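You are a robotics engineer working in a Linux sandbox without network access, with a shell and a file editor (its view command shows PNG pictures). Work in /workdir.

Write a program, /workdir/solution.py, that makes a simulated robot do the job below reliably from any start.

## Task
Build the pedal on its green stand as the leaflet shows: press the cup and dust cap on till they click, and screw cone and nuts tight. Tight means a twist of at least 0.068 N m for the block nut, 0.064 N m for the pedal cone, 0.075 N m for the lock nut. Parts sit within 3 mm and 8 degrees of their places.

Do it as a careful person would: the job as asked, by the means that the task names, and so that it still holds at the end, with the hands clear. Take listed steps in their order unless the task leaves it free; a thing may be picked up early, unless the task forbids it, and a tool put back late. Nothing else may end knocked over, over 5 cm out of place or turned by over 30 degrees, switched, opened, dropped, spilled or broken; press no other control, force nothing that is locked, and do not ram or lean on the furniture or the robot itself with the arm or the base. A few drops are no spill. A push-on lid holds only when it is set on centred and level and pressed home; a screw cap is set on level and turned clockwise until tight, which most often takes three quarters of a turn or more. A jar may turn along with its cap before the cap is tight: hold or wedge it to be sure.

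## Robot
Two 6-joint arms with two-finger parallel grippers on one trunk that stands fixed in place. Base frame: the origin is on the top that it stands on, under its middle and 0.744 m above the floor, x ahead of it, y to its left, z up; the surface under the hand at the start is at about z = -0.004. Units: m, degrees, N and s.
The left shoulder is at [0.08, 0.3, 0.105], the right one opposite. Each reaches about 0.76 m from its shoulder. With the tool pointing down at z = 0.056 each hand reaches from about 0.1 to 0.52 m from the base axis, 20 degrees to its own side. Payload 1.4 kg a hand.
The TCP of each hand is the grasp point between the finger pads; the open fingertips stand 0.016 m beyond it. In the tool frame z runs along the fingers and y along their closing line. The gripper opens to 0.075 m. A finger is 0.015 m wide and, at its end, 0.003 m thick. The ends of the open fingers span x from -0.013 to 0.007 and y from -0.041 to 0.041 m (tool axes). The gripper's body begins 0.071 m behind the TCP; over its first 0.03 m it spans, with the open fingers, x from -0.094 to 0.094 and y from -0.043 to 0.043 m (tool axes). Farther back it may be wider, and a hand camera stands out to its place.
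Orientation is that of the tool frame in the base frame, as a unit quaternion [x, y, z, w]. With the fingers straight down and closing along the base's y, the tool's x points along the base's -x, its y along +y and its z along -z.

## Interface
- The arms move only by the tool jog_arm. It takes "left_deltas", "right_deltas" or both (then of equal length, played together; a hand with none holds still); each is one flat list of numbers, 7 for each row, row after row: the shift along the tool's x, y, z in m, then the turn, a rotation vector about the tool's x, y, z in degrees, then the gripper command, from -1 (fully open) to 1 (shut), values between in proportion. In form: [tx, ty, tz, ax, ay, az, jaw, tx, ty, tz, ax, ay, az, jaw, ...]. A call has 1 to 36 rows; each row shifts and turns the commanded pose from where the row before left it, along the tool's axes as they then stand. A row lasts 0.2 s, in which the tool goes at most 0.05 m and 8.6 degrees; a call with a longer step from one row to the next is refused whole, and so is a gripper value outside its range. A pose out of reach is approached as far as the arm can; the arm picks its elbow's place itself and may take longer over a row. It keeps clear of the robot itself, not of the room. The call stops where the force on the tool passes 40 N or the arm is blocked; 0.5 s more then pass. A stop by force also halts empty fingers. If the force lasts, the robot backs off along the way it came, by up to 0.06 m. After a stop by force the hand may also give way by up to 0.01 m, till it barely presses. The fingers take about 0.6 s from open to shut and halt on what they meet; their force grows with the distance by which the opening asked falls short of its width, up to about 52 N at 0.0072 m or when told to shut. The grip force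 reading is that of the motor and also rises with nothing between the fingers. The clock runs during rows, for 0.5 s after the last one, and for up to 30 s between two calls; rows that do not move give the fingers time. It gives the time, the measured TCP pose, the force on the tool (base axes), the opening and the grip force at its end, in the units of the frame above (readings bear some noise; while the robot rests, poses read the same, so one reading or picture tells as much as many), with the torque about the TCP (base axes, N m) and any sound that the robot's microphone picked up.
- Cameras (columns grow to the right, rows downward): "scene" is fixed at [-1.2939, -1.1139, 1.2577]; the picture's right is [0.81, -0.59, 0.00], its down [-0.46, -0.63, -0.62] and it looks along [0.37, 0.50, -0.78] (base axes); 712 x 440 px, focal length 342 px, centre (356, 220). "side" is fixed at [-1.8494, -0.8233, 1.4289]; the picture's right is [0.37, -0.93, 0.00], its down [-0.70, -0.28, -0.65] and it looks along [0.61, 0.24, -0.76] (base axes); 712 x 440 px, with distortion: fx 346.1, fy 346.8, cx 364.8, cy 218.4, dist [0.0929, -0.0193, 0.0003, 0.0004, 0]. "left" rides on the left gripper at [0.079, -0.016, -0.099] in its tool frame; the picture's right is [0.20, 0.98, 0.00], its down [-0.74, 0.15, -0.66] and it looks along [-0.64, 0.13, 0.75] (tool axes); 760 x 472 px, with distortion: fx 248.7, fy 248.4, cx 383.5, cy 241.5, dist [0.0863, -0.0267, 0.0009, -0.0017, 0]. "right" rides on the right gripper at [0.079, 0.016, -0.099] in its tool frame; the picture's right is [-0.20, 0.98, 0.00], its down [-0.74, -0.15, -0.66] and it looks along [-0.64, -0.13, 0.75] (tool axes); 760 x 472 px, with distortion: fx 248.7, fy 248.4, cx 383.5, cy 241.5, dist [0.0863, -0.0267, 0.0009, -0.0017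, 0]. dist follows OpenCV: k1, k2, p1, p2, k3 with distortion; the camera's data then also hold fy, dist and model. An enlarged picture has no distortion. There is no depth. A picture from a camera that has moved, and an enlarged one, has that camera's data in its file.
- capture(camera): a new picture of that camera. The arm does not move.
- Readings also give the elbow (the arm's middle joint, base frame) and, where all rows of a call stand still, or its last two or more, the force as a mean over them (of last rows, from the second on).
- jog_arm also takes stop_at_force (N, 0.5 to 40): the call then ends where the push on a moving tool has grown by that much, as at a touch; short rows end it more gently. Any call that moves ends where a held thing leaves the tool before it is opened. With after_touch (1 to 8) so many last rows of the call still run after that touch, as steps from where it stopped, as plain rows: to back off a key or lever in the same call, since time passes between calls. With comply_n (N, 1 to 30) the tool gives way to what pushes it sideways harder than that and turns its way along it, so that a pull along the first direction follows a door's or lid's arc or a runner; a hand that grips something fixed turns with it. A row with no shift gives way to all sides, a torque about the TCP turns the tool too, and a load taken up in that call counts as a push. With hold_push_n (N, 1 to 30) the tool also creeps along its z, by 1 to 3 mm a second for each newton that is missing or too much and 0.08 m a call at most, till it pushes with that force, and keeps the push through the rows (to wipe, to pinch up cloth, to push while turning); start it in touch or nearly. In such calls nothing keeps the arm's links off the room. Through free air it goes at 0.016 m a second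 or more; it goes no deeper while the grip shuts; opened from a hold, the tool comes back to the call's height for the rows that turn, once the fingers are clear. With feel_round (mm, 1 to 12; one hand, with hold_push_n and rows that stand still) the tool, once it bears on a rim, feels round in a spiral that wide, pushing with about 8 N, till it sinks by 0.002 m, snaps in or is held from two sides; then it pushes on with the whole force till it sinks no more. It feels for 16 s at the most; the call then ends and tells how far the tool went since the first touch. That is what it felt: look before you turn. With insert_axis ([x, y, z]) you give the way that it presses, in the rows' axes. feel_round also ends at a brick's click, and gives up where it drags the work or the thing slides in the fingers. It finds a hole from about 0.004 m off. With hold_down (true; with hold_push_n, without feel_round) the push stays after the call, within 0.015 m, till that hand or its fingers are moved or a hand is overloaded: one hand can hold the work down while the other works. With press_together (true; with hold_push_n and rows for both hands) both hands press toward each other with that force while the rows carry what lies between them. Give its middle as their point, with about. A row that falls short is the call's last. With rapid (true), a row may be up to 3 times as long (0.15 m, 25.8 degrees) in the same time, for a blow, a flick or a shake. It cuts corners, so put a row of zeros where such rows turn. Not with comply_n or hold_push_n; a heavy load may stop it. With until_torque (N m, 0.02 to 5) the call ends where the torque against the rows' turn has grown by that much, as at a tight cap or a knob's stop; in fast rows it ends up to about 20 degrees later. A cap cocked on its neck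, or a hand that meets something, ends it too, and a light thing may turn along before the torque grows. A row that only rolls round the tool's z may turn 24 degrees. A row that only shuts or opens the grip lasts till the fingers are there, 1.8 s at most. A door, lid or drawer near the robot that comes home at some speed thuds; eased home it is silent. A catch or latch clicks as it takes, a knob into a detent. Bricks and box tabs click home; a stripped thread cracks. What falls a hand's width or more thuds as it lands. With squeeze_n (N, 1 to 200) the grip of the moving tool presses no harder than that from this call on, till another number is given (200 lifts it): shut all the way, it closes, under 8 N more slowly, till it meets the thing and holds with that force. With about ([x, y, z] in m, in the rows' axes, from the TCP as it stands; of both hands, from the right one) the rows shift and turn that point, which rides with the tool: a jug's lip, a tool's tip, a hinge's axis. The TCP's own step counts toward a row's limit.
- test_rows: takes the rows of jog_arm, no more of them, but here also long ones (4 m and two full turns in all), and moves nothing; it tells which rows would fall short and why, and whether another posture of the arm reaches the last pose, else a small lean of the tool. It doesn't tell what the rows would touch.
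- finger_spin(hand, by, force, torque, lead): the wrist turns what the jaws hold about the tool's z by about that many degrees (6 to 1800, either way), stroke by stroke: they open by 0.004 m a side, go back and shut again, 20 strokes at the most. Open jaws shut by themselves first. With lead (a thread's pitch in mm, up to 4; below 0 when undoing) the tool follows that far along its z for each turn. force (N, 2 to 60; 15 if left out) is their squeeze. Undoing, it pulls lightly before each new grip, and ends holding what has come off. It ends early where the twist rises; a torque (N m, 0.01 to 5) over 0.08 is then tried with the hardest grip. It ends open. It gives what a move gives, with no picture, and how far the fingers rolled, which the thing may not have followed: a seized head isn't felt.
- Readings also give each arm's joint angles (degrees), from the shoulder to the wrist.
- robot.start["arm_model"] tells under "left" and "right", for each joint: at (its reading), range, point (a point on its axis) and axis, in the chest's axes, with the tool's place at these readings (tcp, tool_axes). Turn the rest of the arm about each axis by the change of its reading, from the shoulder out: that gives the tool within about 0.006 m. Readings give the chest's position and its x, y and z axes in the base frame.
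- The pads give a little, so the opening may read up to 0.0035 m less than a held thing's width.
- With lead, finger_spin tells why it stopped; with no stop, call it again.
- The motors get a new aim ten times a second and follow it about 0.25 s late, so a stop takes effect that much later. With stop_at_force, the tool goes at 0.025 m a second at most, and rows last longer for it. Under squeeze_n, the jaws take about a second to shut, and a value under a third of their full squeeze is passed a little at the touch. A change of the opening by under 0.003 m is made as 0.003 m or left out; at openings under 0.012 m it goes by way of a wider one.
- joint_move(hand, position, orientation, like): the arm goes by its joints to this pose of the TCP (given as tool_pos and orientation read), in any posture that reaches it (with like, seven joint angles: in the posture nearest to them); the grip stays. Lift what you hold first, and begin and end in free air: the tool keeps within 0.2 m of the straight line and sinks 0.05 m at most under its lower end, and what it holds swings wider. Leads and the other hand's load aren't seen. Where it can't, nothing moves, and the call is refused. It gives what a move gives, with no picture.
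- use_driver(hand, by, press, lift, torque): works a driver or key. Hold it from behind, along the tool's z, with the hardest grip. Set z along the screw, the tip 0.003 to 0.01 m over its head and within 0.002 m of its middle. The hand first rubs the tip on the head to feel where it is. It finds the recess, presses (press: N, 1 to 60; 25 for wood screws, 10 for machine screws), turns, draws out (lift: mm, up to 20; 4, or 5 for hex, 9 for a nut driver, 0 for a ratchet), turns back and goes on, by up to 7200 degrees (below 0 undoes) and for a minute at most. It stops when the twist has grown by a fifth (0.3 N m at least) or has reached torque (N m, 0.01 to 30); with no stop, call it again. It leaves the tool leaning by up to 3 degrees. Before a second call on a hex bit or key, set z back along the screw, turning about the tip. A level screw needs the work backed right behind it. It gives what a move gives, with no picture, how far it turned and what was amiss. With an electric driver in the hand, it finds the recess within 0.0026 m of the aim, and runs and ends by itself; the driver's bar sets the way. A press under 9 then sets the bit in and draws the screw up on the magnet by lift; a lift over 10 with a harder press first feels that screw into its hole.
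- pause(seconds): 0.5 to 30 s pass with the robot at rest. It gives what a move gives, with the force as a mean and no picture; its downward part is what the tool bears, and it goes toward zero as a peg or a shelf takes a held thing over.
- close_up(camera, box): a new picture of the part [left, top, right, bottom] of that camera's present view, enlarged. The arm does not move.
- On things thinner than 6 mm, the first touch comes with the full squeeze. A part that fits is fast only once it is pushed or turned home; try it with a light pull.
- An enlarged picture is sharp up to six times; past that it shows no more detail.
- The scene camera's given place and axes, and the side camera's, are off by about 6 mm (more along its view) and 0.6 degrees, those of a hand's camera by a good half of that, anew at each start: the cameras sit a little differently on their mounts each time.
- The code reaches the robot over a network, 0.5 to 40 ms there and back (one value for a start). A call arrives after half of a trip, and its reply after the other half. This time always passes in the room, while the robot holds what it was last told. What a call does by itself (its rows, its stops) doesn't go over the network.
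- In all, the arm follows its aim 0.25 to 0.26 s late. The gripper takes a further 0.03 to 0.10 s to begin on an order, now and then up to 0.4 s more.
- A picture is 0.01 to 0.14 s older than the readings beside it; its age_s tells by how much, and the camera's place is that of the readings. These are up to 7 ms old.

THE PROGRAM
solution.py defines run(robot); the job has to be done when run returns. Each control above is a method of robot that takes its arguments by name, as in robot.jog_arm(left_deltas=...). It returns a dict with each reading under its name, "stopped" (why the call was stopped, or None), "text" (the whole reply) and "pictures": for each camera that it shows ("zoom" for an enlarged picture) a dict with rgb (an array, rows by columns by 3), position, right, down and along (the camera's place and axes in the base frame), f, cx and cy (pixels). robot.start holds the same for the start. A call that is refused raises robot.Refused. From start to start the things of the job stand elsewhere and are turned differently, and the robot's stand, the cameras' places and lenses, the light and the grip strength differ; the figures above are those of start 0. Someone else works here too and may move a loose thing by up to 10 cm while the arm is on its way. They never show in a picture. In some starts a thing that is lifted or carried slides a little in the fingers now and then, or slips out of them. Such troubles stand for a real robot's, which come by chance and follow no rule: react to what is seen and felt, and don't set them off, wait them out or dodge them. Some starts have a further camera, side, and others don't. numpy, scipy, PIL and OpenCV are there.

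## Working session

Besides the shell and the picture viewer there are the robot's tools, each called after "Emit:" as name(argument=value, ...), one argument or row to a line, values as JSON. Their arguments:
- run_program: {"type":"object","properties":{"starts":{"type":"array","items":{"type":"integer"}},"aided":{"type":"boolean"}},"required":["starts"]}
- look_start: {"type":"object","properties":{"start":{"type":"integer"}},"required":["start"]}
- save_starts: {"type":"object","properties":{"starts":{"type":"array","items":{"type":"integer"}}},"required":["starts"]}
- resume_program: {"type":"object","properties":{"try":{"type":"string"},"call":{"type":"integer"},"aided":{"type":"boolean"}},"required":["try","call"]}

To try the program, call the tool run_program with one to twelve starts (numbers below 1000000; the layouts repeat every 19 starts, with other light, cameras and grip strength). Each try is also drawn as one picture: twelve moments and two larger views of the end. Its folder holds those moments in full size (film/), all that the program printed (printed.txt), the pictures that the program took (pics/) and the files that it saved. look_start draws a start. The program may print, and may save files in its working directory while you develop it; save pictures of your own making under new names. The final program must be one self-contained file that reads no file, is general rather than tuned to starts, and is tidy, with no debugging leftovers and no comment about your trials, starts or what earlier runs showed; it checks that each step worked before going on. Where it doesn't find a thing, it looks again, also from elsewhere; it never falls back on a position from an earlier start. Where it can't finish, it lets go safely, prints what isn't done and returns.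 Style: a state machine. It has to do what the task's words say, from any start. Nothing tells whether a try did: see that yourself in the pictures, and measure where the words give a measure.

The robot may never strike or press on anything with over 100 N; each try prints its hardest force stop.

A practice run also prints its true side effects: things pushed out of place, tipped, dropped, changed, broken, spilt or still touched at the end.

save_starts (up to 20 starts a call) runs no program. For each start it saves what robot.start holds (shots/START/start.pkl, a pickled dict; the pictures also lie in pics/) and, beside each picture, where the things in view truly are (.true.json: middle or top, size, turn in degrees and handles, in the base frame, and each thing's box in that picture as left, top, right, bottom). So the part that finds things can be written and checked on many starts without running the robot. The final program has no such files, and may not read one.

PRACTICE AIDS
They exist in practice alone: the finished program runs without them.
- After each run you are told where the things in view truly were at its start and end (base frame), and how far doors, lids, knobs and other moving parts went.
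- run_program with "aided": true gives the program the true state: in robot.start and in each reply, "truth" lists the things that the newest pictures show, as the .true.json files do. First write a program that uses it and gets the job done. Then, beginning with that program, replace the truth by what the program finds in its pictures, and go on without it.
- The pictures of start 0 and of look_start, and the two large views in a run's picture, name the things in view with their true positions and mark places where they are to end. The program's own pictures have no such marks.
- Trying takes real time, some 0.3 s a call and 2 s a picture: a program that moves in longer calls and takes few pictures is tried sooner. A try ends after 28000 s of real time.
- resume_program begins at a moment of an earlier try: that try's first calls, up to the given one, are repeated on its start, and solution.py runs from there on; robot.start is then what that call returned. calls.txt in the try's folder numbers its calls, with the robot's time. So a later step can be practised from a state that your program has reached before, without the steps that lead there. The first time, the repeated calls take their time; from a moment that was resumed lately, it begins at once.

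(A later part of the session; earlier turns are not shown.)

```bash
cd /workdir && cat src/m_search.py; L=$(grep -n "== PICK" runs/028_start66/log.txt | head -1 | cut -d: -f1); sed -n "1,${L}p" runs/028_start66/log.txt | grep -v -e test_rows -e sight | cut -c1-200 | tail -90
```

```text
from l_fix import *


# ---------------------------------------------------------------- looking for parts

def silhouette(view, shape, frame):
    mask = np.zeros(view.size[::-1], np.uint8)
    cv2.fillConvexPoly(mask, cv2.convexHull(np.round(view.project(apply(frame, shape.corners))).astype(np.int32)), 1)
    return mask


@dataclass
class Verdict:
    """What a thing may be, and how it then lies."""
    sureness: float
    kind: Kind
    frame: np.ndarray


def likeliest(verdicts):
    """The verdicts that come close to the surest one, which is put first."""
    verdicts = sorted(verdicts, key=lambda verdict: -verdict.sureness)
    return [verdict for verdict in verdicts if verdict.sureness > verdicts[0].sureness - 0.22]


class Finder:
    """Looks for parts: on their pegs, and wherever something shows that is not the wood of board and table."""
    AREA = np.array([0.48, 0.32])
    SPOTS = np.array(list(itertools.product(np.arange(-0.44, 0.45, 0.04), np.arange(-0.28, 0.29, 0.04), [0.01])))
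    RANGE = 0.34
    GROUND = (BOARD, TABLE, PEG)

    def __init__(self, cell):
        self.cell = cell
        self.woods = {arm: {} for arm in cell.arms}

    def missing(self, kind=None):
        return [part for part in self.cell.parts if part.frame is None and kind in (None, part.kind)]

    def refit(self, view, kind, frames):
        reach = 10 * MM * view.focal[0] / norm(frames[0][:3, 3] - view.eye)
        return best_fit(view, [(kind.shape, HERE)], frames, reach, lambda frame: resting_doubt(kind, frame, 4 * MM))

    def accept(self, rivals):
        """Takes note of a thing, after more looks at it from low down if the verdicts on it are close."""
        for _ in range(3):
            skew = 0.12 * level(self.cell.random.uniform(0, 2 * np.pi)) - 0.06 * EZ
            arm = len(rivals) > 1 and self.visit(rivals[0].frame[:3, 3] * (1, 1, 0), skew)
            if arm:
                view = self.cell.look(arm, apply(rivals[0].frame, rivals[0].kind.shape.corners), self.GROUND, border=20)
                rivals = likeliest(Verdict(each.sureness + self.refit(view, each.kind, [each.frame]).merit, each.kind, each.frame)
                                 for each in rivals)
                trace("  again", view.n, [(r.kind.name, r.frame[2, 2].round(1).item(), round(r.sureness, 2)) for r in rivals])  # DEV
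        for part in self.missing(rivals[0].kind)[:1]:
            part.frame, part.doubt = rivals[0].frame, resting_doubt(part.kind, rivals[0].frame, 4 * MM)
            trace("  FOUND", part.kind.name, apply(part.frame, part.shape.middle) / MM, part.frame[:3, 2].round(2))  # DEV

    def patches(self, arm, view, oddness):
        """The patches of a picture that are unlike the wood, each with whether most of it shows."""
        grid = np.stack(np.meshgrid(*(np.arange(1.5, size, 4) for size in view.size)), axis=-1)
        ground = on_level(view, grid.reshape(-1, 2), 1 * MM)
        free = (np.abs(ground[:, :2]) < self.AREA).all(axis=1) & ~hidden(ground, view.eye, view.blockers, 3.5 * MM)
        tone, inward = cv2.GaussianBlur(view.tone, (0, 0), 0.8), self.cell.inward(ground)
        for name, zone in (("board", inward > 10 * MM), ("table", inward < -20 * MM)):
            samples = view.sample(tone, grid).reshape(-1, 3)[zone & free]
            if len(samples) > 600:
                mean, covariance = np.median(samples, axis=0), np.diag([0.12, 0.04, 0.02]) ** 2
                for _ in range(3):
                    misfit = (np.linalg.solve(covariance, (samples - mean).T).T * (samples - mean)).sum(axis=1)
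                    usual = samples[misfit <= max(10, np.percentile(misfit, 20))]
                    mean, covariance = usual.mean(axis=0), np.cov(usual.T) + np.diag([0.08, 0.02, 0.01]) ** 2
                self.woods[arm][name] = mean, np.linalg.cholesky(np.linalg.inv(covariance))
        mask = free = cv2.resize(free.reshape(grid.shape[:2]).astype(np.uint8), view.size, interpolation=cv2.INTER_NEAREST)
        for mean, whitening in self.woods[arm].values():
            mask = mask & (np.linalg.norm((tone - mean) @ whitening, axis=2) > oddness)
        for operation, size in ((cv2.MORPH_CLOSE, 7), (cv2.MORPH_OPEN, 7)):
            mask = cv2.morphologyEx(mask, operation, cv2.getStructuringElement(cv2.MORPH_ELLIPSE, (size, size)))
        count, labels = cv2.connectedComponents(mask)
        inner = cv2.erode(free, np.ones((5, 5), np.uint8), borderValue=0)
        return [(labels == k, inner[labels == k].mean() > 0.72) for k in range(1, count)]

    def laid(self, view, pixel, kind, tilt):
        """The frames of a part that shows at the pixel and lies at that tilt on the board or on the table."""
        attitudes, frames = kind.attitudes(tilt, 12 * DEG), []
        for floor, least, most in ((0, -10 * MM, np.inf), (TABLE_LEVEL, -np.inf, 0)):
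            spot = on_level(view, pixel, floor + apply(attitudes[0], kind.shape.middle)[2])[0]
            if least < self.cell.inward(spot) < most or floor and not frames:
                frames += [shifted(attitude, (*spot[:2], floor)) for attitude in attitudes]
        return frames

    def fit_resting(self, view, spot, kind, tilt):
        """The best fit of a part at that tilt that covers the spot in the picture."""
        bodies, pixel, scale = [(kind.shape, HERE)], view.project(spot)[0], view.focal[0] / norm(spot - view.eye)
        if kind in (BARREL, BLOCK):  # of a long thing, only one end may stand out
            places = [place for frame in self.laid(view, pixel, kind, tilt)
                      for place in view.slide(placed(bodies, frame), kind.shape.radius * scale, 4)]
            pixel = pixel + max(places, key=lambda place: place[0], default=(0, 0))[1]
        return best_fit(view, bodies, self.laid(view, pixel, kind, tilt), 10 * MM * scale,
                        lambda frame: resting_doubt(kind, frame, 10 * MM))

    def identify(self, arm, wide, patch, view, spot):
        """The likeliest verdicts on a patch of the wide picture, by the enlarged view of it."""
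        verdicts, brightest = [], max(mean[0] for mean, _ in self.woods[arm].values())
        size = np.sqrt(patch.sum() / np.pi) * apply(inverse(wide.frame), spot)[2] / wide.focal[0]
        for kind in dict.fromkeys(part.kind for part in self.cell.parts if not part.step):
            for tilt in kind.rests if size < 2 * kind.shape.radius else ():
                fit = self.fit_resting(view, spot, kind, tilt)
                cover, core = silhouette(wide, kind.shape, fit.frame), silhouette(view, kind.shape, fit.frame)
                core = view.tone[cv2.erode(core, np.ones((7, 7), np.uint8)) > 0, 0]
                if fit.merit > 0.33 and cover.any() and len(core):
                    explained = cv2.dilate(cover, np.ones((7, 7), np.uint8))[patch].mean()
                    filled = 0.6 if kind is BARREL else patch[cover > 0].mean()
                    dark = np.percentile(core, 75) < brightest - 0.45
                    sure = (fit.merit + 0.6 * explained + 0.3 * filled - 0.3 * (kind is not CONE and dark != (kind is BLOCK))
                            - 0.1 * (not self.missing(kind)) - 0.06 * (tilt % 180 != 0))
                    verdicts.append(Verdict(sure, kind, fit.frame))
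                    fit.told = "%s%d %.2f (m%.2f e%.2f f%.2f d%.2f)" % (kind.name, tilt, sure, fit.merit, explained, filled, np.percentile(core, 75) - brightest); self.told.append((sure, fit.told))  # DEV
        return likeliest(verdicts)

    def on_pegs(self, arm, wide):
        """The likeliest verdicts on each missing part that shows on its peg."""
        for step in STEPS:
            kind, frame = step.kind, self.cell.peg(step)
            corners = apply(frame, kind.shape.corners)
            if self.missing(kind) and (step.peg[2] or kind is BARREL) and norm(frame[:3, 3] - wide.eye) < self.RANGE \
                    and wide.sees(corners + MM * EZ, 10).mean() > 0.85:
                view = self.cell.look(arm, corners, self.GROUND, border=16)
                fits = [self.refit(view, kind, [frame @ way_up @ spin for spin in kind.spins(10 * DEG)])
                        for way_up in (HERE, turned_over(kind))[:2 - kind.reversible]]
                rivals = likeliest(Verdict(fit.merit, kind, fit.frame) for fit in fits)
                trace("  peg", view.n, kind.name, [round(fit.merit, 2) for fit in fits], (fits[0].frame[:3, 3] - frame[:3, 3]) / MM)  # DEV
                if rivals[0].sureness > 0.42:
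                    wide.blockers.append((kind.shape, rivals[0].frame))
                    yield rivals

    def scan(self, arm, oddness, certainty):
        """Examines all that is near the camera. Tells which spots it has seen, and where else something may be."""
        wide = self.cell.look(arm, without=self.GROUND)
        leads, things = [], list(self.on_pegs(arm, wide))
        for patch, whole in self.patches(arm, wide, oddness):
            ground = on_level(wide, np.argwhere(patch)[:, ::-1], 8 * MM)
            spot, known = ground.mean(axis=0), [(rivals[0].kind.shape, rivals[0].frame) for rivals in things]
            if norm(np.ptp(ground, axis=0)) > 0.22 or hidden(spot[None], wide.eye, known, 3 * MM).any():
                continue
            if not whole or norm(spot - wide.eye) > self.RANGE + 0.04:
                leads += [spot] * bool(whole)
                continue
            view = self.cell.look(arm, ground, self.GROUND, border=45)
            self.told = []  # DEV
            rivals = self.identify(arm, wide, patch, view, spot)
            trace("  patch", view.n, (spot / MM).round(), [t for _, t in sorted(self.told)[:-3:-1]])  # DEV
            if rivals and rivals[0].sureness > certainty:
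                things.append(rivals)
        seen = np.linalg.norm(self.SPOTS - wide.eye, axis=1) < self.RANGE
        for offset in np.array([(28, 0, 0), (-28, 0, 0), (0, 28, 0), (0, -28, 0), (0, 0, 50)]) * MM:
            seen &= arm.camera().sees(self.SPOTS + offset)
        for rivals in things:
            if any(self.missing(verdict.kind) for verdict in rivals):
                self.accept(rivals)
        return seen & wide.sees(self.SPOTS), leads

    def visit(self, spot, skew):
        """Brings a camera above the spot, and toward skew from it. Gives the arm, or None if none can see the spot."""
        for arm in sorted(self.cell.arms, key=lambda arm: abs(norm(arm.foot - spot) - 0.3)):
            def cost(offsets, postures):
                return 9 * np.linalg.norm(offsets - skew - 0.21 * EZ, axis=1) + 0.2 * np.linalg.norm(postures - arm.angles, axis=1)

            goals = self.cell.viewpoints(arm, spot + np.array([(-20, -20, 0), (20, 20, 0), (0, 0, 30)]) * MM, cost,
                                         [(STAND, HERE), *self.cell.furniture])
            goals = [goal for goal in itertools.islice(goals, 3) if norm(arm.camera(arm.real.forward(goal)).eye - spot) < self.RANGE]
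            if goals:
                self.cell.park(arm.twin)
                arm.set_opening(arm.WIDEST)
                if self.cell.go_to_any(arm, goals):
                    return arm
        return None

    def search(self, hints):
        """Scans the table, from the hints outward and more keenly each round, until no part is missing."""
        for oddness, certainty in ((4.3, 1.3), (3.6, 1.25), (3.0, 1.19)):
            unseen, leads = np.ones(len(self.SPOTS), bool), list(hints)
            if oddness < 4 and (self.missing(CUP) or self.missing(CAP)):  # the one may have been taken for the other
                for part in self.cell.parts:
                    if part.kind in (CUP, CAP) and part.frame is not None and not part.step:
                        part.lose()
            while self.missing() and unseen.any():
                remoteness = np.linalg.norm(self.SPOTS[:, None, :2] - np.array(leads)[:, :2], axis=2).min(axis=1)
                index = np.argmin(np.where(unseen, remoteness + 0.2 * np.linalg.norm(self.SPOTS * (1, 2, 0), axis=1), np.inf))
                arm = self.visit(self.SPOTS[index], 0.07 * level(self.cell.random.uniform(0, 2 * np.pi)))
                unseen &= np.linalg.norm(self.SPOTS - self.SPOTS[index], axis=1) > 0.045
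                trace("  visit", self.SPOTS[index], arm and arm.side, unseen.sum())  # DEV
                if arm:
                    seen, found = self.scan(arm, oddness, certainty)
                    unseen, leads = unseen & ~seen, leads + found
[0 0s 0w 0c p0] == SET_UP barrel
   crept [0.31 0.17 0.62]
  mount 0.016 0.83 [-0.85  2.26 -1.61]
  mount 0.03 0.84 [-1.39  2.41 -0.81]
  mount 0.048 0.81 [-1.41  2.41 -0.83]
  mount 0.075 0.88 [-1.39  2.45 -0.79]
   crept [ 0.5  -0.43 -0.02]
   crept [-0.39  0.21  0.44]
   crept [-0.48  0.09  0.46]
   crept [-0.48  0.09  0.46]
  mount 0.016 0.81 [2.99 0.57 1.95]
  mount 0.03 0.83 [2.92 0.57 2.01]
  mount 0.048 0.76 [3.38 0.75 1.28]
  mount 0.075 0.8 [3.27 0.82 1.25]
[109 176s 252w 36c p38] == DECIDE barrel
[109 176s 252w 36c p38] == FIND barrel
  visit [ 0.12 -0.04  0.01] right 340
  peg 39 cup [0.12, 0.19] [ 1.66 -0.43  0.06]
  peg 40 washer [0.84] [-1.5  -2.07 -1.19]
  peg 41 lock nut [0.79] [-2.66 -1.67  1.2 ]
  patch 42 [38. 82.  8.] ['cup0 1.51 (m0.61 e1.00 f0.98 d-0.00)', 'cup180 1.38 (m0.48 e1.00 f0.98 d-0.00)']
  FOUND washer [108.5  -42.07   8.58] [-0. -0.  1.]
  FOUND lock nut [167.34 -41.67  10.45] [-0. -0.  1.]
  again 43 [('cup', 1.0, np.float64(2.22))]
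  FOUND cup [38.22 85.04  0.18] [ 0.01 -0.    1.  ]
  visit [-0.12  0.04  0.01] left 308
  peg 45 barrel [0.85] [-0.84  1.47  0.8 ]
   crept [-0.15  0.36  0.67]
  peg 47 end plate [0.89] [-0.91  1.35 -1.94]
  patch 48 [-174. -126.    8.] ['tread block0 1.82 (m0.93 e1.00 f0.97 d-0.64)', 'dust cap90 0.89 (m0.69 e0.45 f0.95 d-0.63)']
  patch 49 [-299.   89.    8.] ['tread block0 1.61 (m0.79 e1.00 f0.75 d-0.95)', 'tread block90 1.16 (m0.41 e0.98 f0.78 d-0.94)']
  patch 50 [-328.   29.    8.] ['barrel90 1.10 (m0.38 e1.00 f0.60 d-0.38)', 'cup42 0.96 (m0.34 e1.00 f0.58 d-0.35)']
  FOUND barrel [-115.69   51.52   40.8 ] [0. 0. 1.]
  FOUND end plate [-150.9   -43.66    8.31] [ 0.01 -0.01  1.  ]
  FOUND tread block [-162.02 -100.53   37.47] [ 0. -0.  1.]
  FOUND tread block [-280.39   82.8    37.98] [-0.  0.  1.]
  visit [0.12 0.04 0.01] right 276
  peg 52 ball cage [0.65] [-0.38 -1.75  0.47]
  peg 53 cone [0.81, 0.37] [-0.51 -1.27  0.14]
  FOUND ball cage [169.62  48.25  10.47] [-0. -0.  1.]
  FOUND cone [229.49  48.72   9.84] [ 0. -0.  1.]
  visit [-0.16 -0.04  0.01] left 260
  peg 55 block nut [0.81] [-3.21  0.86 -1.67]
  peg 56 block nut [0.78] [-3.15  1.19 -1.45]
  FOUND block nut [-243.17  -69.16    7.78] [ 0.01 -0.    1.  ]
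  FOUND block nut [-243.09  -18.8     8.  ] [0.02 0.   1.  ]
  visit [ 0.24 -0.04  0.01] right 234
   crept [ 0.41 -0.43 -0.09]
  patch 59 [304.  10.   8.] ['dust cap90 1.27 (m0.60 e0.80 f0.83 d0.05)', 'dust cap0 1.02 (m0.35 e0.78 f0.67 d0.01)']
  visit [ 0.04 -0.04  0.01] left 216
  patch 61 [  65. -114.    8.] ['barrel90 1.04 (m0.42 e1.00 f0.60 d-0.43)', 'cone103 0.68 (m0.44 e0.51 f0.32 d-0.52)']
  patch 62 [109.  47.   8.] ['block nut0 0.97 (m0.37 e1.00 f0.32 d-0.20)', 'block nut90 0.95 (m0.40 e1.00 f0.39 d-0.38)']
  visit [0.04 0.04 0.01] None 214
  visit [-0.4   0.04  0.01] left 209
  visit [-0.04  0.04  0.01] left 197
  visit [-0.    0.    0.01] None 196
  visit [-0.04 -0.04  0.01] None 195
  visit [ 0.28 -0.08  0.01] right 192
  patch 66 [304.   9.   8.] ['dust cap90 1.29 (m0.63 e0.76 f0.90 d0.03)', 'cup108 0.87 (m0.44 e0.51 f0.95 d0.02)']
  visit [-0.08 -0.28  0.01] left 180
  visit [ 0.36 -0.04  0.01] right 153
  patch 69 [181. -36.   8.] []
  patch 70 [303.  13.   8.] ['dust cap90 1.26 (m0.63 e0.81 f0.70 d0.18)', 'cup108 0.90 (m0.35 e0.68 f1.00 d0.59)']
  visit [ 0.44 -0.04  0.01] right 146
  patch 72 [294. -81.   8.] ['barrel90 0.94 (m0.63 e0.49 f0.60 d0.14)', 'tread block90 0.86 (m0.67 e1.00 f0.16 d0.13)']
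  patch 73 [294. -43.   8.] ['barrel90 0.58 (m0.52 e0.07 f0.60 d0.03)', 'tread block90 0.16 (m0.61 e0.02 f0.00 d0.03)']
  patch 74 [306.   6.   8.] ['cup42 0.77 (m0.34 e0.50 f0.96 d0.48)']
  patch 75 [333.   8.   8.] []
  visit [0.24 0.2  0.01] None 140
  visit [ 0.24 -0.24  0.01] right 135
  patch 77 [ 398. -119.    8.] ['barrel90 0.19 (m0.33 e0.23 f0.60 d-0.95)']
  visit [-0.32  0.2   0.01] left 121
  patch 79 [-251.  118.    8.] ['barrel90 1.11 (m0.57 e0.87 f0.60 d-0.06)', 'cone103 0.94 (m0.48 e1.00 f0.07 d-0.54)']
   crept [-0.81  0.09 -0.69]
  patch 81 [-428.   14.    8.] ['tread block90 0.62 (m0.36 e0.77 f0.88 d-0.34)']
  visit [-0.36  0.    0.01] left 102
  patch 83 [-410.  -15.    8.] ['cone103 1.16 (m0.62 e0.67 f0.99 d-0.37)', 'lock nut90 0.97 (m0.44 e0.65 f0.99 d-0.36)']
  patch 84 [-425.   63.    8.] ['dust cap90 1.40 (m0.62 e0.90 f0.99 d-0.42)', 'tread block90 1.08 (m0.67 e0.97 f0.96 d-0.42)']
  patch 85 [-286.  -64.    8.] ['cone103 0.99 (m0.51 e1.00 f0.13 d-0.53)', 'cup108 0.94 (m0.48 e1.00 f0.06 d-0.03)']
  patch 86 [-286.   63.    8.] ['cone103 1.03 (m0.46 e1.00 f0.45 d-0.94)', 'cup108 0.96 (m0.45 e1.00 f0.23 d-0.24)']
  FOUND dust cap [-428.17   61.72    0.99] [-0.63 -0.78  0.05]
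[213 366s 643w 126c p87] == PICK barrel
```

```bash
cd /workdir/dev && export PYTHONPATH=.:$PYTHONPATH && python3 ov.py 028_start66 84 59 66 70 74 547 -s0.55 -c3 -raw 2>&1 | tail -3; cat fv.py; grep -n "tone" ../src/d_view.py
```

```text
"""fv.py GLOB: finder verdicts against truth"""
import sys,re,pickle,glob,numpy as np
key={'dust cap':'cap','cup':'cup','tread block':'tread','barrel':'barrel','block nut':'block nut','lock nut':'lock','cone':'cone','washer':'washer','ball cage':'cage','end plate':'plate'}
T,Fa=[],[]
for d in sorted(glob.glob('/workdir/runs/'+sys.argv[1])):
    f=open(d+'/views.pkl','rb'); V={}; S=None
    try:
        while 1:
            e=pickle.load(f); S=next((t for t in e['truth'] or [] if t['name']=='pedal stand'),S); e['S']=S; V[e['n']]=e
    except EOFError: pass
    for l in open(d+'/log.txt'):
        m=re.match(r"  patch (\d+) \[(.*?)\] \['([a-z ]+)(\d+) (\S+) \(m(\S+) e(\S+) f(\S+)",l)
        if not m: continue
        e=V[int(m[1])]; S=e['S']; y=np.radians(S['yaw']); R=np.array([[np.cos(y),np.sin(y),0],[-np.sin(y),np.cos(y),0],[0,0,1]]); o=np.array([*S['centre'][:2],S['foot_top_z'][0]])
        p=np.array(m[2].split(),float)
        ok=any(key[m[3]] in t['name'] and np.linalg.norm((R@(np.array(t['centre'])-o)*1e3-p)[:2])<45 for t in e['truth'] or [])
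        (T if ok else Fa).append((float(m[5]),f"{d.split('start')[1]}/{m[1]} {m[3][-5:]}{m[4]} {m[5]} m{m[6][1:]} e{m[7]} f{m[8]}"))
print('TRUE',len(T),[s for _,s in sorted(T)[:22]]); print('FALSE',len(Fa),[s for _,s in sorted(Fa)[::-1][:16]])
56:        self.tone = cv2.merge([(r + g + b) / 3, 1.2 * (r - b), 1.2 * (g - (r + b) / 2)])
57:        self.slope_u = cv2.Sobel(self.tone, cv2.CV_32F, 1, 0, scale=1 / 8)
58:        self.slope_v = cv2.Sobel(self.tone, cv2.CV_32F, 0, 1, scale=1 / 8)
```

View /workdir/pics/m.png

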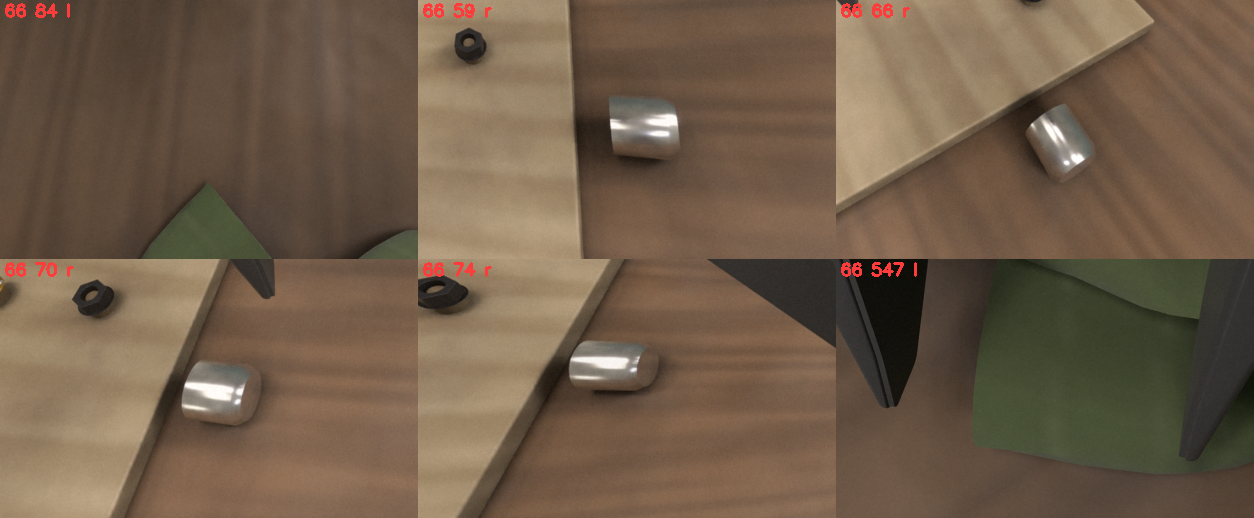

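```bash
cd /workdir/dev && export PYTHONPATH=.:$PYTHONPATH && python3 fv.py '028*'; python3 fv.py '024*'; cat t9.py; sed -n 40,75p ../src/d_view.py
```

```text
TRUE 61 ['53/42 plate0 1.18 m.34 e1.00 f0.79', '44/80 arrel0 1.22 m.61 e0.88 f0.60', '44/73 block90 1.24 m.53 e0.99 f0.62', '66/70 t cap90 1.26 m.63 e0.81 f0.70', '44/83 block90 1.27 m.47 e0.96 f0.93', '52/43 t cap90 1.27 m.51 e0.93 f0.87', '66/59 t cap90 1.27 m.60 e0.80 f0.83', '44/55 block90 1.29 m.69 e0.70 f0.81', '66/66 t cap90 1.29 m.63 e0.76 f0.90', '52/49 block90 1.38 m.61 e1.00 f0.77', '52/42 cup0 1.39 m.51 e1.00 f0.91', '52/52 t cap90 1.40 m.59 e0.99 f0.90', '89/43 t cap0 1.40 m.73 e1.00 f0.24', '45/55 t cap90 1.42 m.81 e0.79 f0.65', '53/39 t cap90 1.42 m.61 e1.00 f0.89', '44/41 cup0 1.44 m.56 e1.00 f0.94', '16/41 cup0 1.46 m.61 e1.00 f0.82', '49/38 cup0 1.47 m.57 e1.00 f0.99', '49/54 t cap180 1.47 m.67 e1.00 f0.68', '60/42 cup0 1.49 m.60 e1.00 f0.98', '89/42 cup0 1.49 m.60 e1.00 f0.98', '16/44 t cap0 1.50 m.78 e1.00 f0.39']
FALSE 50 ['53/46  cage0 1.46 m.76 e1.00 f0.66', '23/71 arrel90 1.41 m.79 e1.00 f0.60', '66/84 t cap90 1.40 m.62 e0.90 f0.99', '16/52 arrel90 1.34 m.62 e1.00 f0.60', '44/66 arrel90 1.32 m.70 e1.00 f0.60', '44/68 arrel90 1.24 m.75 e0.78 f0.60', '53/51  cage0 1.21 m.56 e0.89 f0.71', '16/43 arrel90 1.21 m.49 e1.00 f0.60', '89/50 k nut90 1.20 m.54 e0.72 f0.97', '23/75 cone103 1.20 m.42 e1.00 f0.79', '49/58 block90 1.18 m.61 e0.55 f1.00', '23/72 cup42 1.18 m.64 e0.94 f0.46', '66/83 cone103 1.16 m.62 e0.67 f0.99', '44/89 arrel90 1.16 m.57 e0.96 f0.60', '66/79 arrel90 1.11 m.57 e0.87 f0.60', '60/72 cone103 1.11 m.54 e1.00 f0.43']
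TRUE 66 ['22/70 block90 1.10 m.65 e1.00 f0.02', '24/41 arrel90 1.13 m.41 e1.00 f0.60', '28/562 t cap90 1.30 m.77 e1.00 f0.29', '25/52 block90 1.32 m.49 e1.00 f0.98', '37/41 t cap0 1.32 m.59 e1.00 f0.45', '25/41 t cap0 1.33 m.70 e1.00 f0.08', '28/44 t cap90 1.37 m.58 e1.00 f0.86', '33/55 t cap90 1.38 m.58 e1.00 f0.86', '26/571 t cap90 1.41 m.60 e1.00 f0.91', '34/57 t cap90 1.43 m.62 e1.00 f0.90', '37/40 cup0 1.44 m.56 e1.00 f0.95', '51/78 cup0 1.45 m.57 e1.00 f0.94', '19/64 t cap90 1.47 m.69 e0.99 f0.83', '26/63 t cap90 1.47 m.67 e1.00 f0.85', '22/118 cup0 1.48 m.58 e1.00 f1.00', '25/39 cup0 1.48 m.58 e1.00 f0.98', '28/40 cup0 1.48 m.59 e1.00 f0.97', '22/53 cup0 1.51 m.61 e1.00 f1.00', '26/40 cup0 1.51 m.61 e1.00 f0.98', '30/504 k nut0 1.51 m.71 e1.00 f1.00', '20/42 t cap0 1.52 m.79 e1.00 f0.42', '19/52 cup0 1.53 m.63 e1.00 f0.99']
FALSE 153 ['22/158 block90 1.67 m.94 e1.00 f0.96', '22/97 t cap90 1.23 m.62 e1.00 f0.24', '22/148 t cap90 1.21 m.62 e1.00 f0.18', '22/182 t cap90 1.17 m.59 e1.00 f0.14', '51/55 arrel90 1.15 m.53 e1.00 f0.60', '28/622 k nut0 1.14 m.49 e1.00 f0.50', '22/68 t cap90 1.14 m.83 e1.00 f0.25', '28/634 asher0 1.12 m.41 e1.00 f0.39', '25/53 arrel90 1.12 m.50 e1.00 f0.60', '22/63 arrel0 1.12 m.44 e1.00 f0.60', '28/633 asher0 1.11 m.34 e1.00 f0.57', '28/591 asher0 1.11 m.44 e1.00 f0.25', '22/89 block90 1.11 m.62 e0.59 f1.00', '22/169 block90 1.11 m.47 e0.86 f0.97', '28/571 t cap90 1.10 m.74 e0.86 f1.00', '28/558 t cap90 1.10 m.68 e0.47 f1.00']
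"""t9.py RUN..: Finder.identify on the recorded patch close-ups of the first FIND, against the saved layout"""
from common import *
import fake,m_search,re,io
from replay import load
for run in sys.argv[1:]:
    s=int(run.split('start')[1])%19; V={e['n']:e for e in views(run)}; c=load(run).cell
    T=[(st.kind,apply(f,st.kind.shape.middle),f[2,2]) for st,f in zip(STEPS,fake.layout(s)[2])]
    N=[]
    for l in open(f'/workdir/runs/{run}/log.txt'):
        if '== PICK' in l: break
        m=re.match(r'  patch (\d+)',l)
        if m: N.append(int(m[1]))
    F=Finder(c); done=0
    for w_n in sorted({max(k for k in V if k<n and V[k]['pic']['f']<270) for n in N})[:7]:
        e=V[w_n]; arm=c.arms[e['side']=='right']; w=view(e); base=[(STAND,HERE)]+c.furniture
        w.blockers+=base+[(st.kind.shape,f) for st,(nm,f,h) in zip(STEPS,V[min(n for n in N if n>w_n)]['parts']) if f is not None]
        same=[V[n] for n in N if norm(V[n]['frame'][:3,3]-e['frame'][:3,3])<.002]
        for patch,whole in F.patches(arm,w,4.3):
            g=on_level(w,np.argwhere(patch)[:,::-1],8*MM); spot=g.mean(0)
            if norm(np.ptp(g,axis=0))>.22 or norm(spot-w.eye)>.38: continue
            near=min(T,key=lambda t:norm(w.project(t[1])-w.project(spot))); true=near[0].name[:7]+'%d'%(np.arccos(np.clip(near[2],-1,1))/DEG) if norm(w.project(near[1])-w.project(spot))<(45 if near[0] is BARREL else 25 if near[0] is BLOCK else 16) else '-'
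            if not whole:
                if true[0]=='t': print(run,w_n,true,'not whole')
                continue
            Z=[x for x in same if Camera({**x['pic'],'rgb':w.rgb},x['frame']).sees(g,15).all()]
            if not Z: continue
            x=max(Z,key=lambda x:x['pic']['f']); v=view(x); v.blockers+=base; F.told=[]
            r=F.identify(arm,w,patch,v,spot); R=sorted(F.told)[::-1]
            if true!='-' or r and r[0].sureness>1.05: print(s,x['n'],'f%d'%x['pic']['f'],true,'|',R[0][1] if R else '',R[1][1].split('(')[0] if len(R)>1 else '', ((apply(r[0].frame,r[0].kind.shape.middle)-near[1])/MM).round() if r and true!='-' else '',flush=True)

    def inside(self, pixels, border=3):
        return ((pixels > border) & (pixels < self.size - 1 - border)).all(axis=1)

    def sees(self, points, border=3):
        return self.inside(self.project(points), border) & ~hidden(points, self.eye, self.blockers, 0.4 * MM)


class View(Camera):
    """One picture and the camera that took it."""
    BINS = 12

    def __init__(self, picture, frame, blockers=()):
        super().__init__(picture, frame, blockers)
        self.rgb = picture["rgb"]
        r, g, b = cv2.split(np.log(cv2.GaussianBlur(self.rgb.astype(np.float32), (0, 0), 0.9) + 25))
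        self.tone = cv2.merge([(r + g + b) / 3, 1.2 * (r - b), 1.2 * (g - (r + b) / 2)])
        self.slope_u = cv2.Sobel(self.tone, cv2.CV_32F, 1, 0, scale=1 / 8)
        self.slope_v = cv2.Sobel(self.tone, cv2.CV_32F, 0, 1, scale=1 / 8)
        strength = np.sqrt((self.slope_u[::4, ::4] ** 2 + self.slope_v[::4, ::4] ** 2).sum(axis=2))
        self.faint = max(0.012, 2.5 * float(np.percentile(strength, 40)))
        self._maps = {}

    def sample(self, image, pixels):
        return cv2.remap(image, pixels.astype(np.float32), None, cv2.INTER_LINEAR, borderMode=cv2.BORDER_REPLICATE)

    def trace(self, points, tangents):
        """Where edge points show, and the edges' normals there."""
        pixels = self.project(points)
        along = unit(self.project(points + 0.1 * MM * tangents) - pixels)
        return pixels, np.c_[-along[:, 1], along[:, 0]]

    def outline(self, bodies):
        points, tangents = visible_edges(bodies, self.eye, self.blockers)
        keep = self.inside(self.project(points))
        return points[keep], tangents[keep]
```

```bash
cd /workdir && cat src/n_job.py src/k_skill.py
```

```text
from m_search import *


# ---------------------------------------------------------------- the state machine

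class State(enum.Enum):
    SET_UP = enum.auto()
    DECIDE = enum.auto()
    FIND = enum.auto()
    PICK = enum.auto()
    PUT_ON = enum.auto()
    REGRIP = enum.auto()
    CHECK = enum.auto()
    FIX = enum.auto()
    NEXT_STEP = enum.auto()
    RECOVER = enum.auto()
    FINISH = enum.auto()
    DONE = enum.auto()


class Job:
    """Works through the leaflet. Each state is the method of its name, which gives the next state or raises a Setback."""
    PATIENCE = 10  # setbacks in one step
    MOST_GRIPS = 9  # of one part

    def __init__(self, robot):
        self.troubles = Setback, robot.Refused
        self.cell = Cell(robot)
        self.planner, gauge = Planner(self.cell), Gauge(self.cell)
        self.handler, self.fixer = Handler(self.cell, gauge), Fixer(self.cell, gauge, self.planner)
        self.finder = Finder(self.cell)
        self.steps = list(STEPS)
        self.part = None
        self.calibrated = False
        self.grips = self.reseatings = 0

    def run(self):
        state = State.SET_UP
        state = getattr(self, "first", state)  # DEV
        while state is not State.DONE:
            try:
                watch(self, state)  # DEV
                state = getattr(self, state.name.lower())()
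            except self.troubles as trouble:
                watch(self, state, trouble)  # DEV
                print(f"{state.name}: {trouble}")
                self.cell.setbacks += 1
                self.planner.daring |= isinstance(trouble, Impasse)
                state = State.RECOVER if self.cell.setbacks < self.PATIENCE else State.FINISH

    @property
    def step(self):
        return self.steps[0]

    def set_up(self):
        self.cell.raise_arms()
        self.cell.find_board()
        for arm in self.cell.arms:
            self.cell.calibrate(arm)
            self.cell.park(arm)
        self.calibrated, self.cell.setbacks = True, 0
        return State.DECIDE

    def candidates(self):
        return [part for part in self.cell.parts
                if part.kind is self.step.kind and part.step in (None, self.step) and part.frame is not None]

    def decide(self):
        self.part = next((part for part in self.candidates() if part.holder or part.step), None)
        if self.part:
            return State.PUT_ON if self.part.holder else State.CHECK
        return State.FIND if self.finder.missing(self.step.kind) else State.PICK

    def find(self):
        for part in self.finder.missing():
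            if part.kind is self.step.kind and part.last_seen is not None \
                    and norm(part.last_seen[:2] - self.step.frame()[:2, 3]) < 12 * MM:
                part.build_in(self.step, min(part.last_seen[2], self.step.mouths[0] * MM), 0)
                if self.handler.locate_built(part):
                    return State.DECIDE
                part.lose()
        self.finder.search([self.cell.peg(step)[:3, 3] if part.last_seen is None else part.last_seen
                            for step, part in zip(STEPS, self.cell.parts) if part.frame is None])
        if self.finder.missing(self.step.kind):
            self.cell.setbacks += 2
            raise Setback(f"the {self.step.kind.name} is nowhere to be seen")
        return State.PICK

    def pick(self):
        parts = [self.part] if self.part else self.candidates()
        for part in parts:
            self.cell.ground(part)
        self.part, descent = self.planner.fetching(parts, self.planner.building(parts[0], self.step))
        if descent is None:
            for part in parts:
                if not part.step:
                    part.lose()
            raise Impasse(f"no arm can take the {self.step.kind.name}")
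        self.grips += 1
        self.handler.pick(self.part, descent)
        return State.PUT_ON

    def put_on(self):
        descent = self.planner.delivering(self.part, self.step)
        if descent is None:
            return State.REGRIP if self.grips < self.MOST_GRIPS else State.FINISH
        self.cell.hush()
        self.handler.put_on(self.part, self.step, descent)
        return State.CHECK

    def regrip(self):
        part, arm, held = self.part, self.part.holder, grip_of(self.part)
        building = self.planner.building(part, self.step)
        meeting = self.planner.handing(arm, part, held, building) if self.cell.setbacks % 4 < 3 else None
        self.grips += 1
        if meeting:
            self.handler.hand_over(part, *meeting)
            return State.PUT_ON
        descent = self.planner.setting_down(arm, part, held, building) or self.planner.setting_down(arm, part, held)
        if descent is None:
            raise Impasse(f"the {part.kind.name} cannot be regripped")
        self.handler.set_down(part, descent)
        return State.PICK

    def check(self):
        part = self.part
        if self.handler.locate_built(part):
            if not self.handler.sits_well(part) and self.reseatings < 2:
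                self.reseatings += 1
                return State.PICK
        elif part.kind is not CAGE or self.cell.heard("thud"):  # the cup may well hide the cage
            part.lose()
            raise Setback(f"the {part.kind.name} is not on the pedal")
        return State.FIX if self.step.fixing else State.NEXT_STEP

    def fix(self):
        getattr(self.fixer, self.step.fixing)(self.part)
        self.cell.follow_stand()
        return State.NEXT_STEP

    def next_step(self):
        step = self.steps.pop(0)
        self.part.frame = step.frame(yaw=0 if step.kind is PLATE else heading(self.part.frame[:3, 0]))
        self.cell.setbacks = self.grips = self.reseatings = 0
        self.planner.daring = False
        print(f"The {step.kind.name} is in place.")
        return State.DECIDE if self.steps else State.FINISH

    def free(self, arm):
        """Takes stock of what an arm holds, opens it if that is nothing, and backs it out of any tight place."""
        arm.rest()
        if arm.part and not arm.holds(arm.part.band.width * MM):
            arm.part.lose()
        if not arm.part and arm.opening < arm.width + 2 * MM:
            arm.let_go(min(arm.width + 8 * MM, arm.WIDEST))
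        arm.back_out()

    def recover(self):
        if not self.calibrated:
            return State.SET_UP
        for arm in sorted(self.cell.arms, key=lambda arm: arm.part is not None):
            self.free(arm)
        if self.cell.setbacks % 3 == 2:
            self.cell.follow_stand()
        return State.DECIDE

    def put_away(self, arm):
        descent = arm.part and self.planner.setting_down(arm, arm.part, grip_of(arm.part))
        if descent:
            self.handler.set_down(arm.part, descent)

    def finish(self):
        for action, arm in itertools.product((self.free, self.put_away, self.free, self.cell.park), self.cell.arms):
            try:
                action(arm)
            except self.troubles as trouble:
                print(f"FINISH: {trouble}")
        print("Not done: " + ", ".join(step.kind.name for step in self.steps) if self.steps else "The pedal is built.")
        return State.DONE


def run(robot):
    Job(robot).run()
def watch(*a): pass  # DEV
from j_plan import *


# ---------------------------------------------------------------- handling parts

AT_PART = np.diag([1, 1, 1, 0.02, 0.02, 0.02])
CLICKS = "click", "snap"


class Handler:
    """Picks parts up, regrips them and threads them on, guided by both hand cameras."""

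    def __init__(self, cell, gauge):
        self.cell, self.gauge = cell, gauge

    def shows(self, arm, part):
        """Whether a part shows about where it is thought to be."""
        spins = [HERE] if part.holder else part.kind.spins(10 * DEG)
        if self.gauge.inspect(arm, part, spins):
            return True
        part.doubt = part.doubt + (slip(part, 2) if part.holder else resting_doubt(part.kind, part.frame, 7 * MM))
        self.gauge.loosen(arm, 2)
        return self.gauge.inspect(arm, part, spins)

    def keep_track(self, part, descent):
        """Makes sure that a part is still so near to its planned place that the descent to it holds good."""
        if not self.shows(descent.arm, part):
            if not (part.holder or part.step):
                part.lose()
            raise Setback(f"the {part.kind.name} is not where it was")
        moved = difference(descent.hand_at(part), descent.hand)
        if not part.holder and norm(moved / np.repeat([15 * MM, 18 * DEG], 3)) > 1:
            raise Setback(f"the {part.kind.name} has moved")

    def take(self, part, descent):
        """Comes up to a part in stages, with a look after each, and closes the fingers on it."""
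        arm, way = descent.arm, descent.way
        arm.set_opening(descent.opening if part.holder else arm.WIDEST)
        self.cell.enter(descent)
        self.gauge.loosen(arm, 3 if part.holder else 0)
        clear = (apply(descent.place, part.shape.corners) @ way).max() - (apply(descent.hand, TIP_CORNERS) @ way).min()
        for gap, tolerance in ((clear + 8 * MM, 2 * MM), (2 * MM, 1.5 * MM)):
            self.keep_track(part, descent)
            arm.set_opening(descent.opening)
            goal = descent.hand_at(part)
            goal = shifted(goal, min(gap, (arm.hand - goal)[:3, 3] @ way) * way)
            arm.glide(goal)
            arm.settle(goal, apply(goal, PAD), AT_PART, tolerance)
        for attempt in range(4):
            self.gauge.inspect(arm, part)
            goal = descent.hand_at(part)
            miss = arm.miss(goal, apply(goal, PAD), AT_PART)
            if attempt == 3 or miss < 0.8 * MM:
                break
            arm.settle(goal, apply(goal, PAD), AT_PART, 0.6 * MM)
        if miss > 5 * MM:
            raise Setback(f"the fingers do not get to the {part.kind.name}")
        part.frame = skewed(part, part.frame, descent.skew)
        self.grasp(arm, part, descent.grip)

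    def grasp(self, arm, part, grip):
        frame = inverse(arm.hand) @ part.place
        arm.set_opening(0, squeeze_n=part.kind.squeeze)
        trace("  grasp", arm.side, difference(frame, grip.frame) / np.repeat([MM, DEG], 3), "width", arm.width, grip.width, arm.reply[arm.side + "_grip_force"])  # DEV
        if not arm.holds(grip.width):
            raise Setback(f"the fingers missed the {part.kind.name}")
        frame = shifted(frame, -EY * apply(frame, apply(inverse(grip.frame), PAD))[1])
        part.pass_to(arm, upright_grip(part.kind, Grip(frame, grip.band)).frame)
        part.band, part.doubt = grip.band, slip(part, 1.0)

    def check_hold(self, arm):
        """Makes sure that the fingers still hold their part, and looks how it sits in them."""
        part = arm.part
        if not arm.holds(part.band.width * MM):
            raise Setback(f"the {part.kind.name} has left the fingers")
        part.doubt = part.doubt + slip(part, 1.0)
        seen = self.gauge.inspect(arm, part)  # DEV
        trace("  hold", seen, arm.width, part.frame[:3, 3] / MM, part.frame[:3, 2].round(3)); return  # DEV
        self.gauge.inspect(arm, part)

    def pick(self, part, descent):
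        arm = descent.arm
        self.cell.make_room(descent)
        self.take(part, descent)
        arm.glide(shifted(arm.hand, 14 * MM * EZ), 4 * MM, free=False)
        arm.back_out()
        self.check_hold(arm)

    def hand_over(self, part, angles, descent):
        giver, taker = part.holder, descent.arm
        self.cell.park(taker, [angles])
        self.cell.travel(giver, angles)
        self.check_hold(giver)
        self.take(part, descent)
        giver.way_out = -descent.way, giver.hand[:3, 3] - 30 * MM * descent.way
        giver.let_go(giver.width + 14 * MM)
        giver.back_out()
        taker.back_out()
        self.check_hold(taker)

    def set_down(self, part, descent):
        arm, planned = descent.arm, part.frame
        self.cell.make_room(descent)
        self.cell.enter(descent)
        self.check_hold(arm)
        hand = descent.hand @ planned @ inverse(part.frame)
        arm.glide(shifted(hand, 8 * MM * EZ))
        arm.glide(shifted(hand, -2.5 * MM * EZ), 2 * MM, free=False)
        part.pass_to(None, descent.place)
        part.doubt = resting_doubt(part.kind, part.frame, 5 * MM)
        arm.let_go(arm.width + 8 * MM)
        arm.set_opening(descent.opening)
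        arm.back_out()

    # threading on

    def post_watcher(self, arm, places):
        """Brings the other arm to where it is clear of a part held at the places, and sees the first from aside."""
        watcher, middle = arm.twin, places[0][:3, 3]
        hands = [place @ inverse(arm.part.frame) for place in places]
        sight = unit((hands[0] @ arm.mount)[:2, 3] - middle[:2])
        stations = [angles for angles in map(arm.reach, hands) if angles is not None]
        worker = [body for angles in stations for body in arm.bodies(angles)[:7]]

        def cost(offsets, postures):
            distance = np.linalg.norm(offsets, axis=1)
            return (5 * distance + 2.5 * (np.abs(unit(offsets[:, :2]) @ sight) - 0.35) ** 2
                    + 2 * (offsets[:, 2] / distance - 0.35) ** 2 + 0.05 * np.linalg.norm(postures - watcher.angles, axis=1))

        def full_cost(angles):
            camera = watcher.camera(watcher.real.forward(angles), self.cell.things()[2:] + worker[:7])
            points = visible_edges([(arm.part.shape, places[0])], camera.eye)[0]
            shown = camera.sees(points[points[:, 2] < middle[2] + 30 * MM]).mean()
            return cost(camera.eye[None] - middle, angles[None])[0] - 1.6 * min(shown, 0.55)

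        watcher.set_opening(watcher.WIDEST)
        points = middle + np.array([(0, 0, -16), (14, 0, 0), (-14, 0, 0), (0, 14, 0), (0, -14, 0), (0, 0, 20)]) * MM
        postures = (angles for angles in self.cell.viewpoints(watcher, points, cost, self.cell.furniture + worker[2:7], also=worker)
                    if watcher.allowed_beside(angles, stations))
        self.cell.go_to_any(watcher, sorted(itertools.islice(postures, 40), key=full_cost)[self.cell.setbacks:])

    def measure(self, arm, sliding=0.25):
        arm.part.doubt = arm.part.doubt + slip(arm.part, sliding)
        return self.gauge.measure(arm.part, self.cell.arms)

    def hand_for(self, descent, place):
        """The hand's pose that has the held part at place, turned no more from the planned one than is needed."""
        part, planned = descent.arm.part, descent.hand[:3, :3]
        hand = place @ inverse(part.frame)
        if part.kind.swivels:
            axes = rotation(0.5 * rotation_vector(hand[:3, :3] @ planned.T) * (1, 1, 0)) @ planned
            return pose(place[:3, 3] - axes @ part.frame[:3, 3], axes)
        return hand if part.kind.keyed else turned(hand, EZ * wrap(heading(planned[:, 1]) - heading(hand[:3, 1])), place[:3, 3])

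    def line_up(self, descent, place, weights, tolerance):
        """Brings the held part to a place in free air until the cameras see it there."""
        arm = descent.arm
        for attempt in range(8):
            goal = self.hand_for(descent, place)
            if norm(arm.part.place[:3, 3] - place[:3, 3]) > 4 * MM:
                arm.glide(goal, 5 * MM)
            arm.settle(goal, place[:3, 3], weights, 0.8 * tolerance)
            self.measure(arm)
            if arm.miss(self.hand_for(descent, place), place[:3, 3], weights) < tolerance * (1 + 0.15 * attempt):
                break

    def thread_on(self, descent, mouth, gaps):
        """Gets the held part past a mouth. The elbow alone makes the last move, so that it runs true."""
        arm, part = descent.arm, descent.arm.part
        hand, jacobian = arm.real.jacobian(arm.angles)
        way = lever(part.place[:3, 3] - hand[:3, 3]) @ jacobian[:, 2]
        lean = 0.006 if part.kind.swivels else 0.015
        weights = np.diag([1, 1, 0.3, lean, lean, 0.03 if part.kind is PLATE else 0.006])
        weights[:2, 2] = -way[:2] / way[2]
        for gap in gaps:
            self.line_up(descent, nudged(mouth, way * gap / way[2]), weights, max(0.18 * gap, 0.45 * MM))
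        arm.drive([arm.angles + np.eye(6)[2] * (mouth[2, 3] - 4 * MM - part.place[2, 3]) / way[2]], free=False)
        for attempt in range(5):
            trace("  entering")  # DEV
            seen, off = self.measure(arm, 0.6), part.place[:3, 3] - mouth[:3, 3]
            if seen and off[2] < -2 * MM and norm(off[:2]) < (4 * MM if part.kind in (BARREL, CAP) else 2.5 * MM):
                return True
            if attempt < 4:
                place = shifted(mouth, -4 * MM * EZ - 0.4 * MM * attempt * unit(off * (1, 1, 0)))
                arm.nudge(self.hand_for(descent, place), place[:3, 3], AT_PART, free=False)
        arm.glide(shifted(arm.hand, (mouth[2, 3] + 4 * MM - part.place[2, 3]) * EZ), 4 * MM, free=False)
        self.measure(arm, 1.0)
        return False

    def lower(self, descent, place):
        """Slides the held part down in stages, each of which presses only lightly on whatever stops it."""
        arm, part = descent.arm, descent.arm.part
        for stage in itertools.count():
            goal = shifted(place, max(0.0, part.place[2, 3] - place[2, 3] - min(8 + 6 * stage, 20) * MM) * EZ)
            arm.glide(self.hand_for(descent, goal), 4 * MM, free=False)
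            if goal[2, 3] == place[2, 3] or part.place[2, 3] > goal[2, 3] + 4 * MM:
                return

    def put_on(self, part, step, descent):
        """Threads the held part on, slides it down as far as it goes and lets go of it."""
        arm, planned = descent.arm, part.frame
        self.cell.make_room(descent)
        self.cell.enter(descent)
        self.check_hold(arm)
        if norm(difference(part.frame, planned) / np.repeat([2.5 * MM, 9 * DEG], 3)) > 1 + part.kind.height / (40 * MM):
            raise Setback(f"the {part.kind.name} has slid in the fingers")
        self.post_watcher(arm, [step.frame((step.mouths[-1] + 3) * MM, descent.yaw), descent.place, part.place])
        self.measure(arm)
        for height in np.array(step.mouths) * MM:
            mouth, gaps = step.frame(height, descent.yaw), np.array([8, 2.5]) * MM
            if height < step.mouths[0] * MM:
                self.lower(descent, shifted(mouth, 3 * MM * EZ))
                gaps = [1.5 * MM]
            if not (self.thread_on(descent, mouth, gaps) or any(self.thread_on(descent, mouth, gaps[-1:]) for _ in range(2))):
                raise Setback(f"the {part.kind.name} does not go on")
            trace("  entered True")  # DEV
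        for attempt in range(6):
            self.lower(descent, shifted(descent.place, min(attempt, 2) * 0.8 * MM * level(2.4 * attempt) - 1 * MM * EZ))
            self.measure(arm, 0.6)
            if part.place[2, 3] < descent.place[2, 3] + 2.5 * MM:
                break
        off = part.place[:3, 3] - descent.place[:3, 3]
        if off[2] > max(4 * MM, (step.mouths[-1] * MM - descent.place[2, 3]) / 2) or norm(off[:2]) > 9 * MM:
            raise Setback(f"the {part.kind.name} does not slide down")
        self.gauge.teach(arm)
        part.build_in(step, part.place[2, 3], heading(part.place[:3, 0]))
        arm.let_go(arm.width + 8 * MM)
        arm.back_out()

    # checking

    def find_on_pedal(self, part, heights, arms):
        """Looks for a part at each of the heights on its rod or spindle in turn, and tells whether it shows."""
        yaw = heading(part.frame[:3, 0])
        for height in heights:
            part.frame = part.step.frame(height, yaw)
            part.doubt = spread(np.array([0.6, 0.6, 0.7 if part.kind is CAGE else 2]) * MM, np.array([2, 2, 5]) * DEG)
            if self.gauge.measure(part, arms, part.kind.spins(10 * DEG) if part.kind is not PLATE else [HERE]) \
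                    and part.frame[2, 3] > (part.step.seat - 3) * MM:
                return True
        part.frame = part.step.frame(heights[0], yaw)
        return False

    def look_down(self, part):
        """Brings a camera to where it looks steeply down on a part, from a side chosen by chance. Gives its arm."""
        points = part.frame[:3, 3] + np.array([(15, 0, 0), (-15, 0, 0), (0, 15, 0), (0, -15, 0), (0, 0, 25)]) * MM
        best = 0.15 * EZ + 0.07 * level(self.cell.random.uniform(0, 2 * np.pi))
        for arm in sorted(self.cell.arms, key=lambda arm: norm(arm.foot)):
            self.cell.park(arm.twin)
            arm.set_opening(arm.WIDEST)
            if self.cell.go_to_any(arm, self.cell.viewpoints(arm, points, lambda offsets, _: np.linalg.norm(offsets - best, axis=1),
                                                             self.cell.furniture)):
                return arm
        raise Setback(f"no camera gets a view of the {part.kind.name}")

    def locate_built(self, part):
        """Measures a part that has been let go of on the pedal, and tells whether it is there."""
        heights = np.arange(part.step.rest * MM, part.frame[2, 3] + 2 * MM, 3 * MM) if part.frame[2, 3] > part.step.rest * MM \
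            else [part.frame[2, 3]]
        trace("  released")  # DEV
        if part.kind is not CAGE and self.find_on_pedal(part, heights, self.cell.arms):
            return True
        return any(self.find_on_pedal(part, heights, [self.look_down(part)]) for _ in range(3))

    def sits_well(self, part):
        askew = part.kind.keyed and abs(wrap(heading(part.frame[:3, 0]), np.pi / 2)) > 5.5 * DEG
        return part.frame[2, 3] < (part.step.rest + 2.5) * MM and not askew
```

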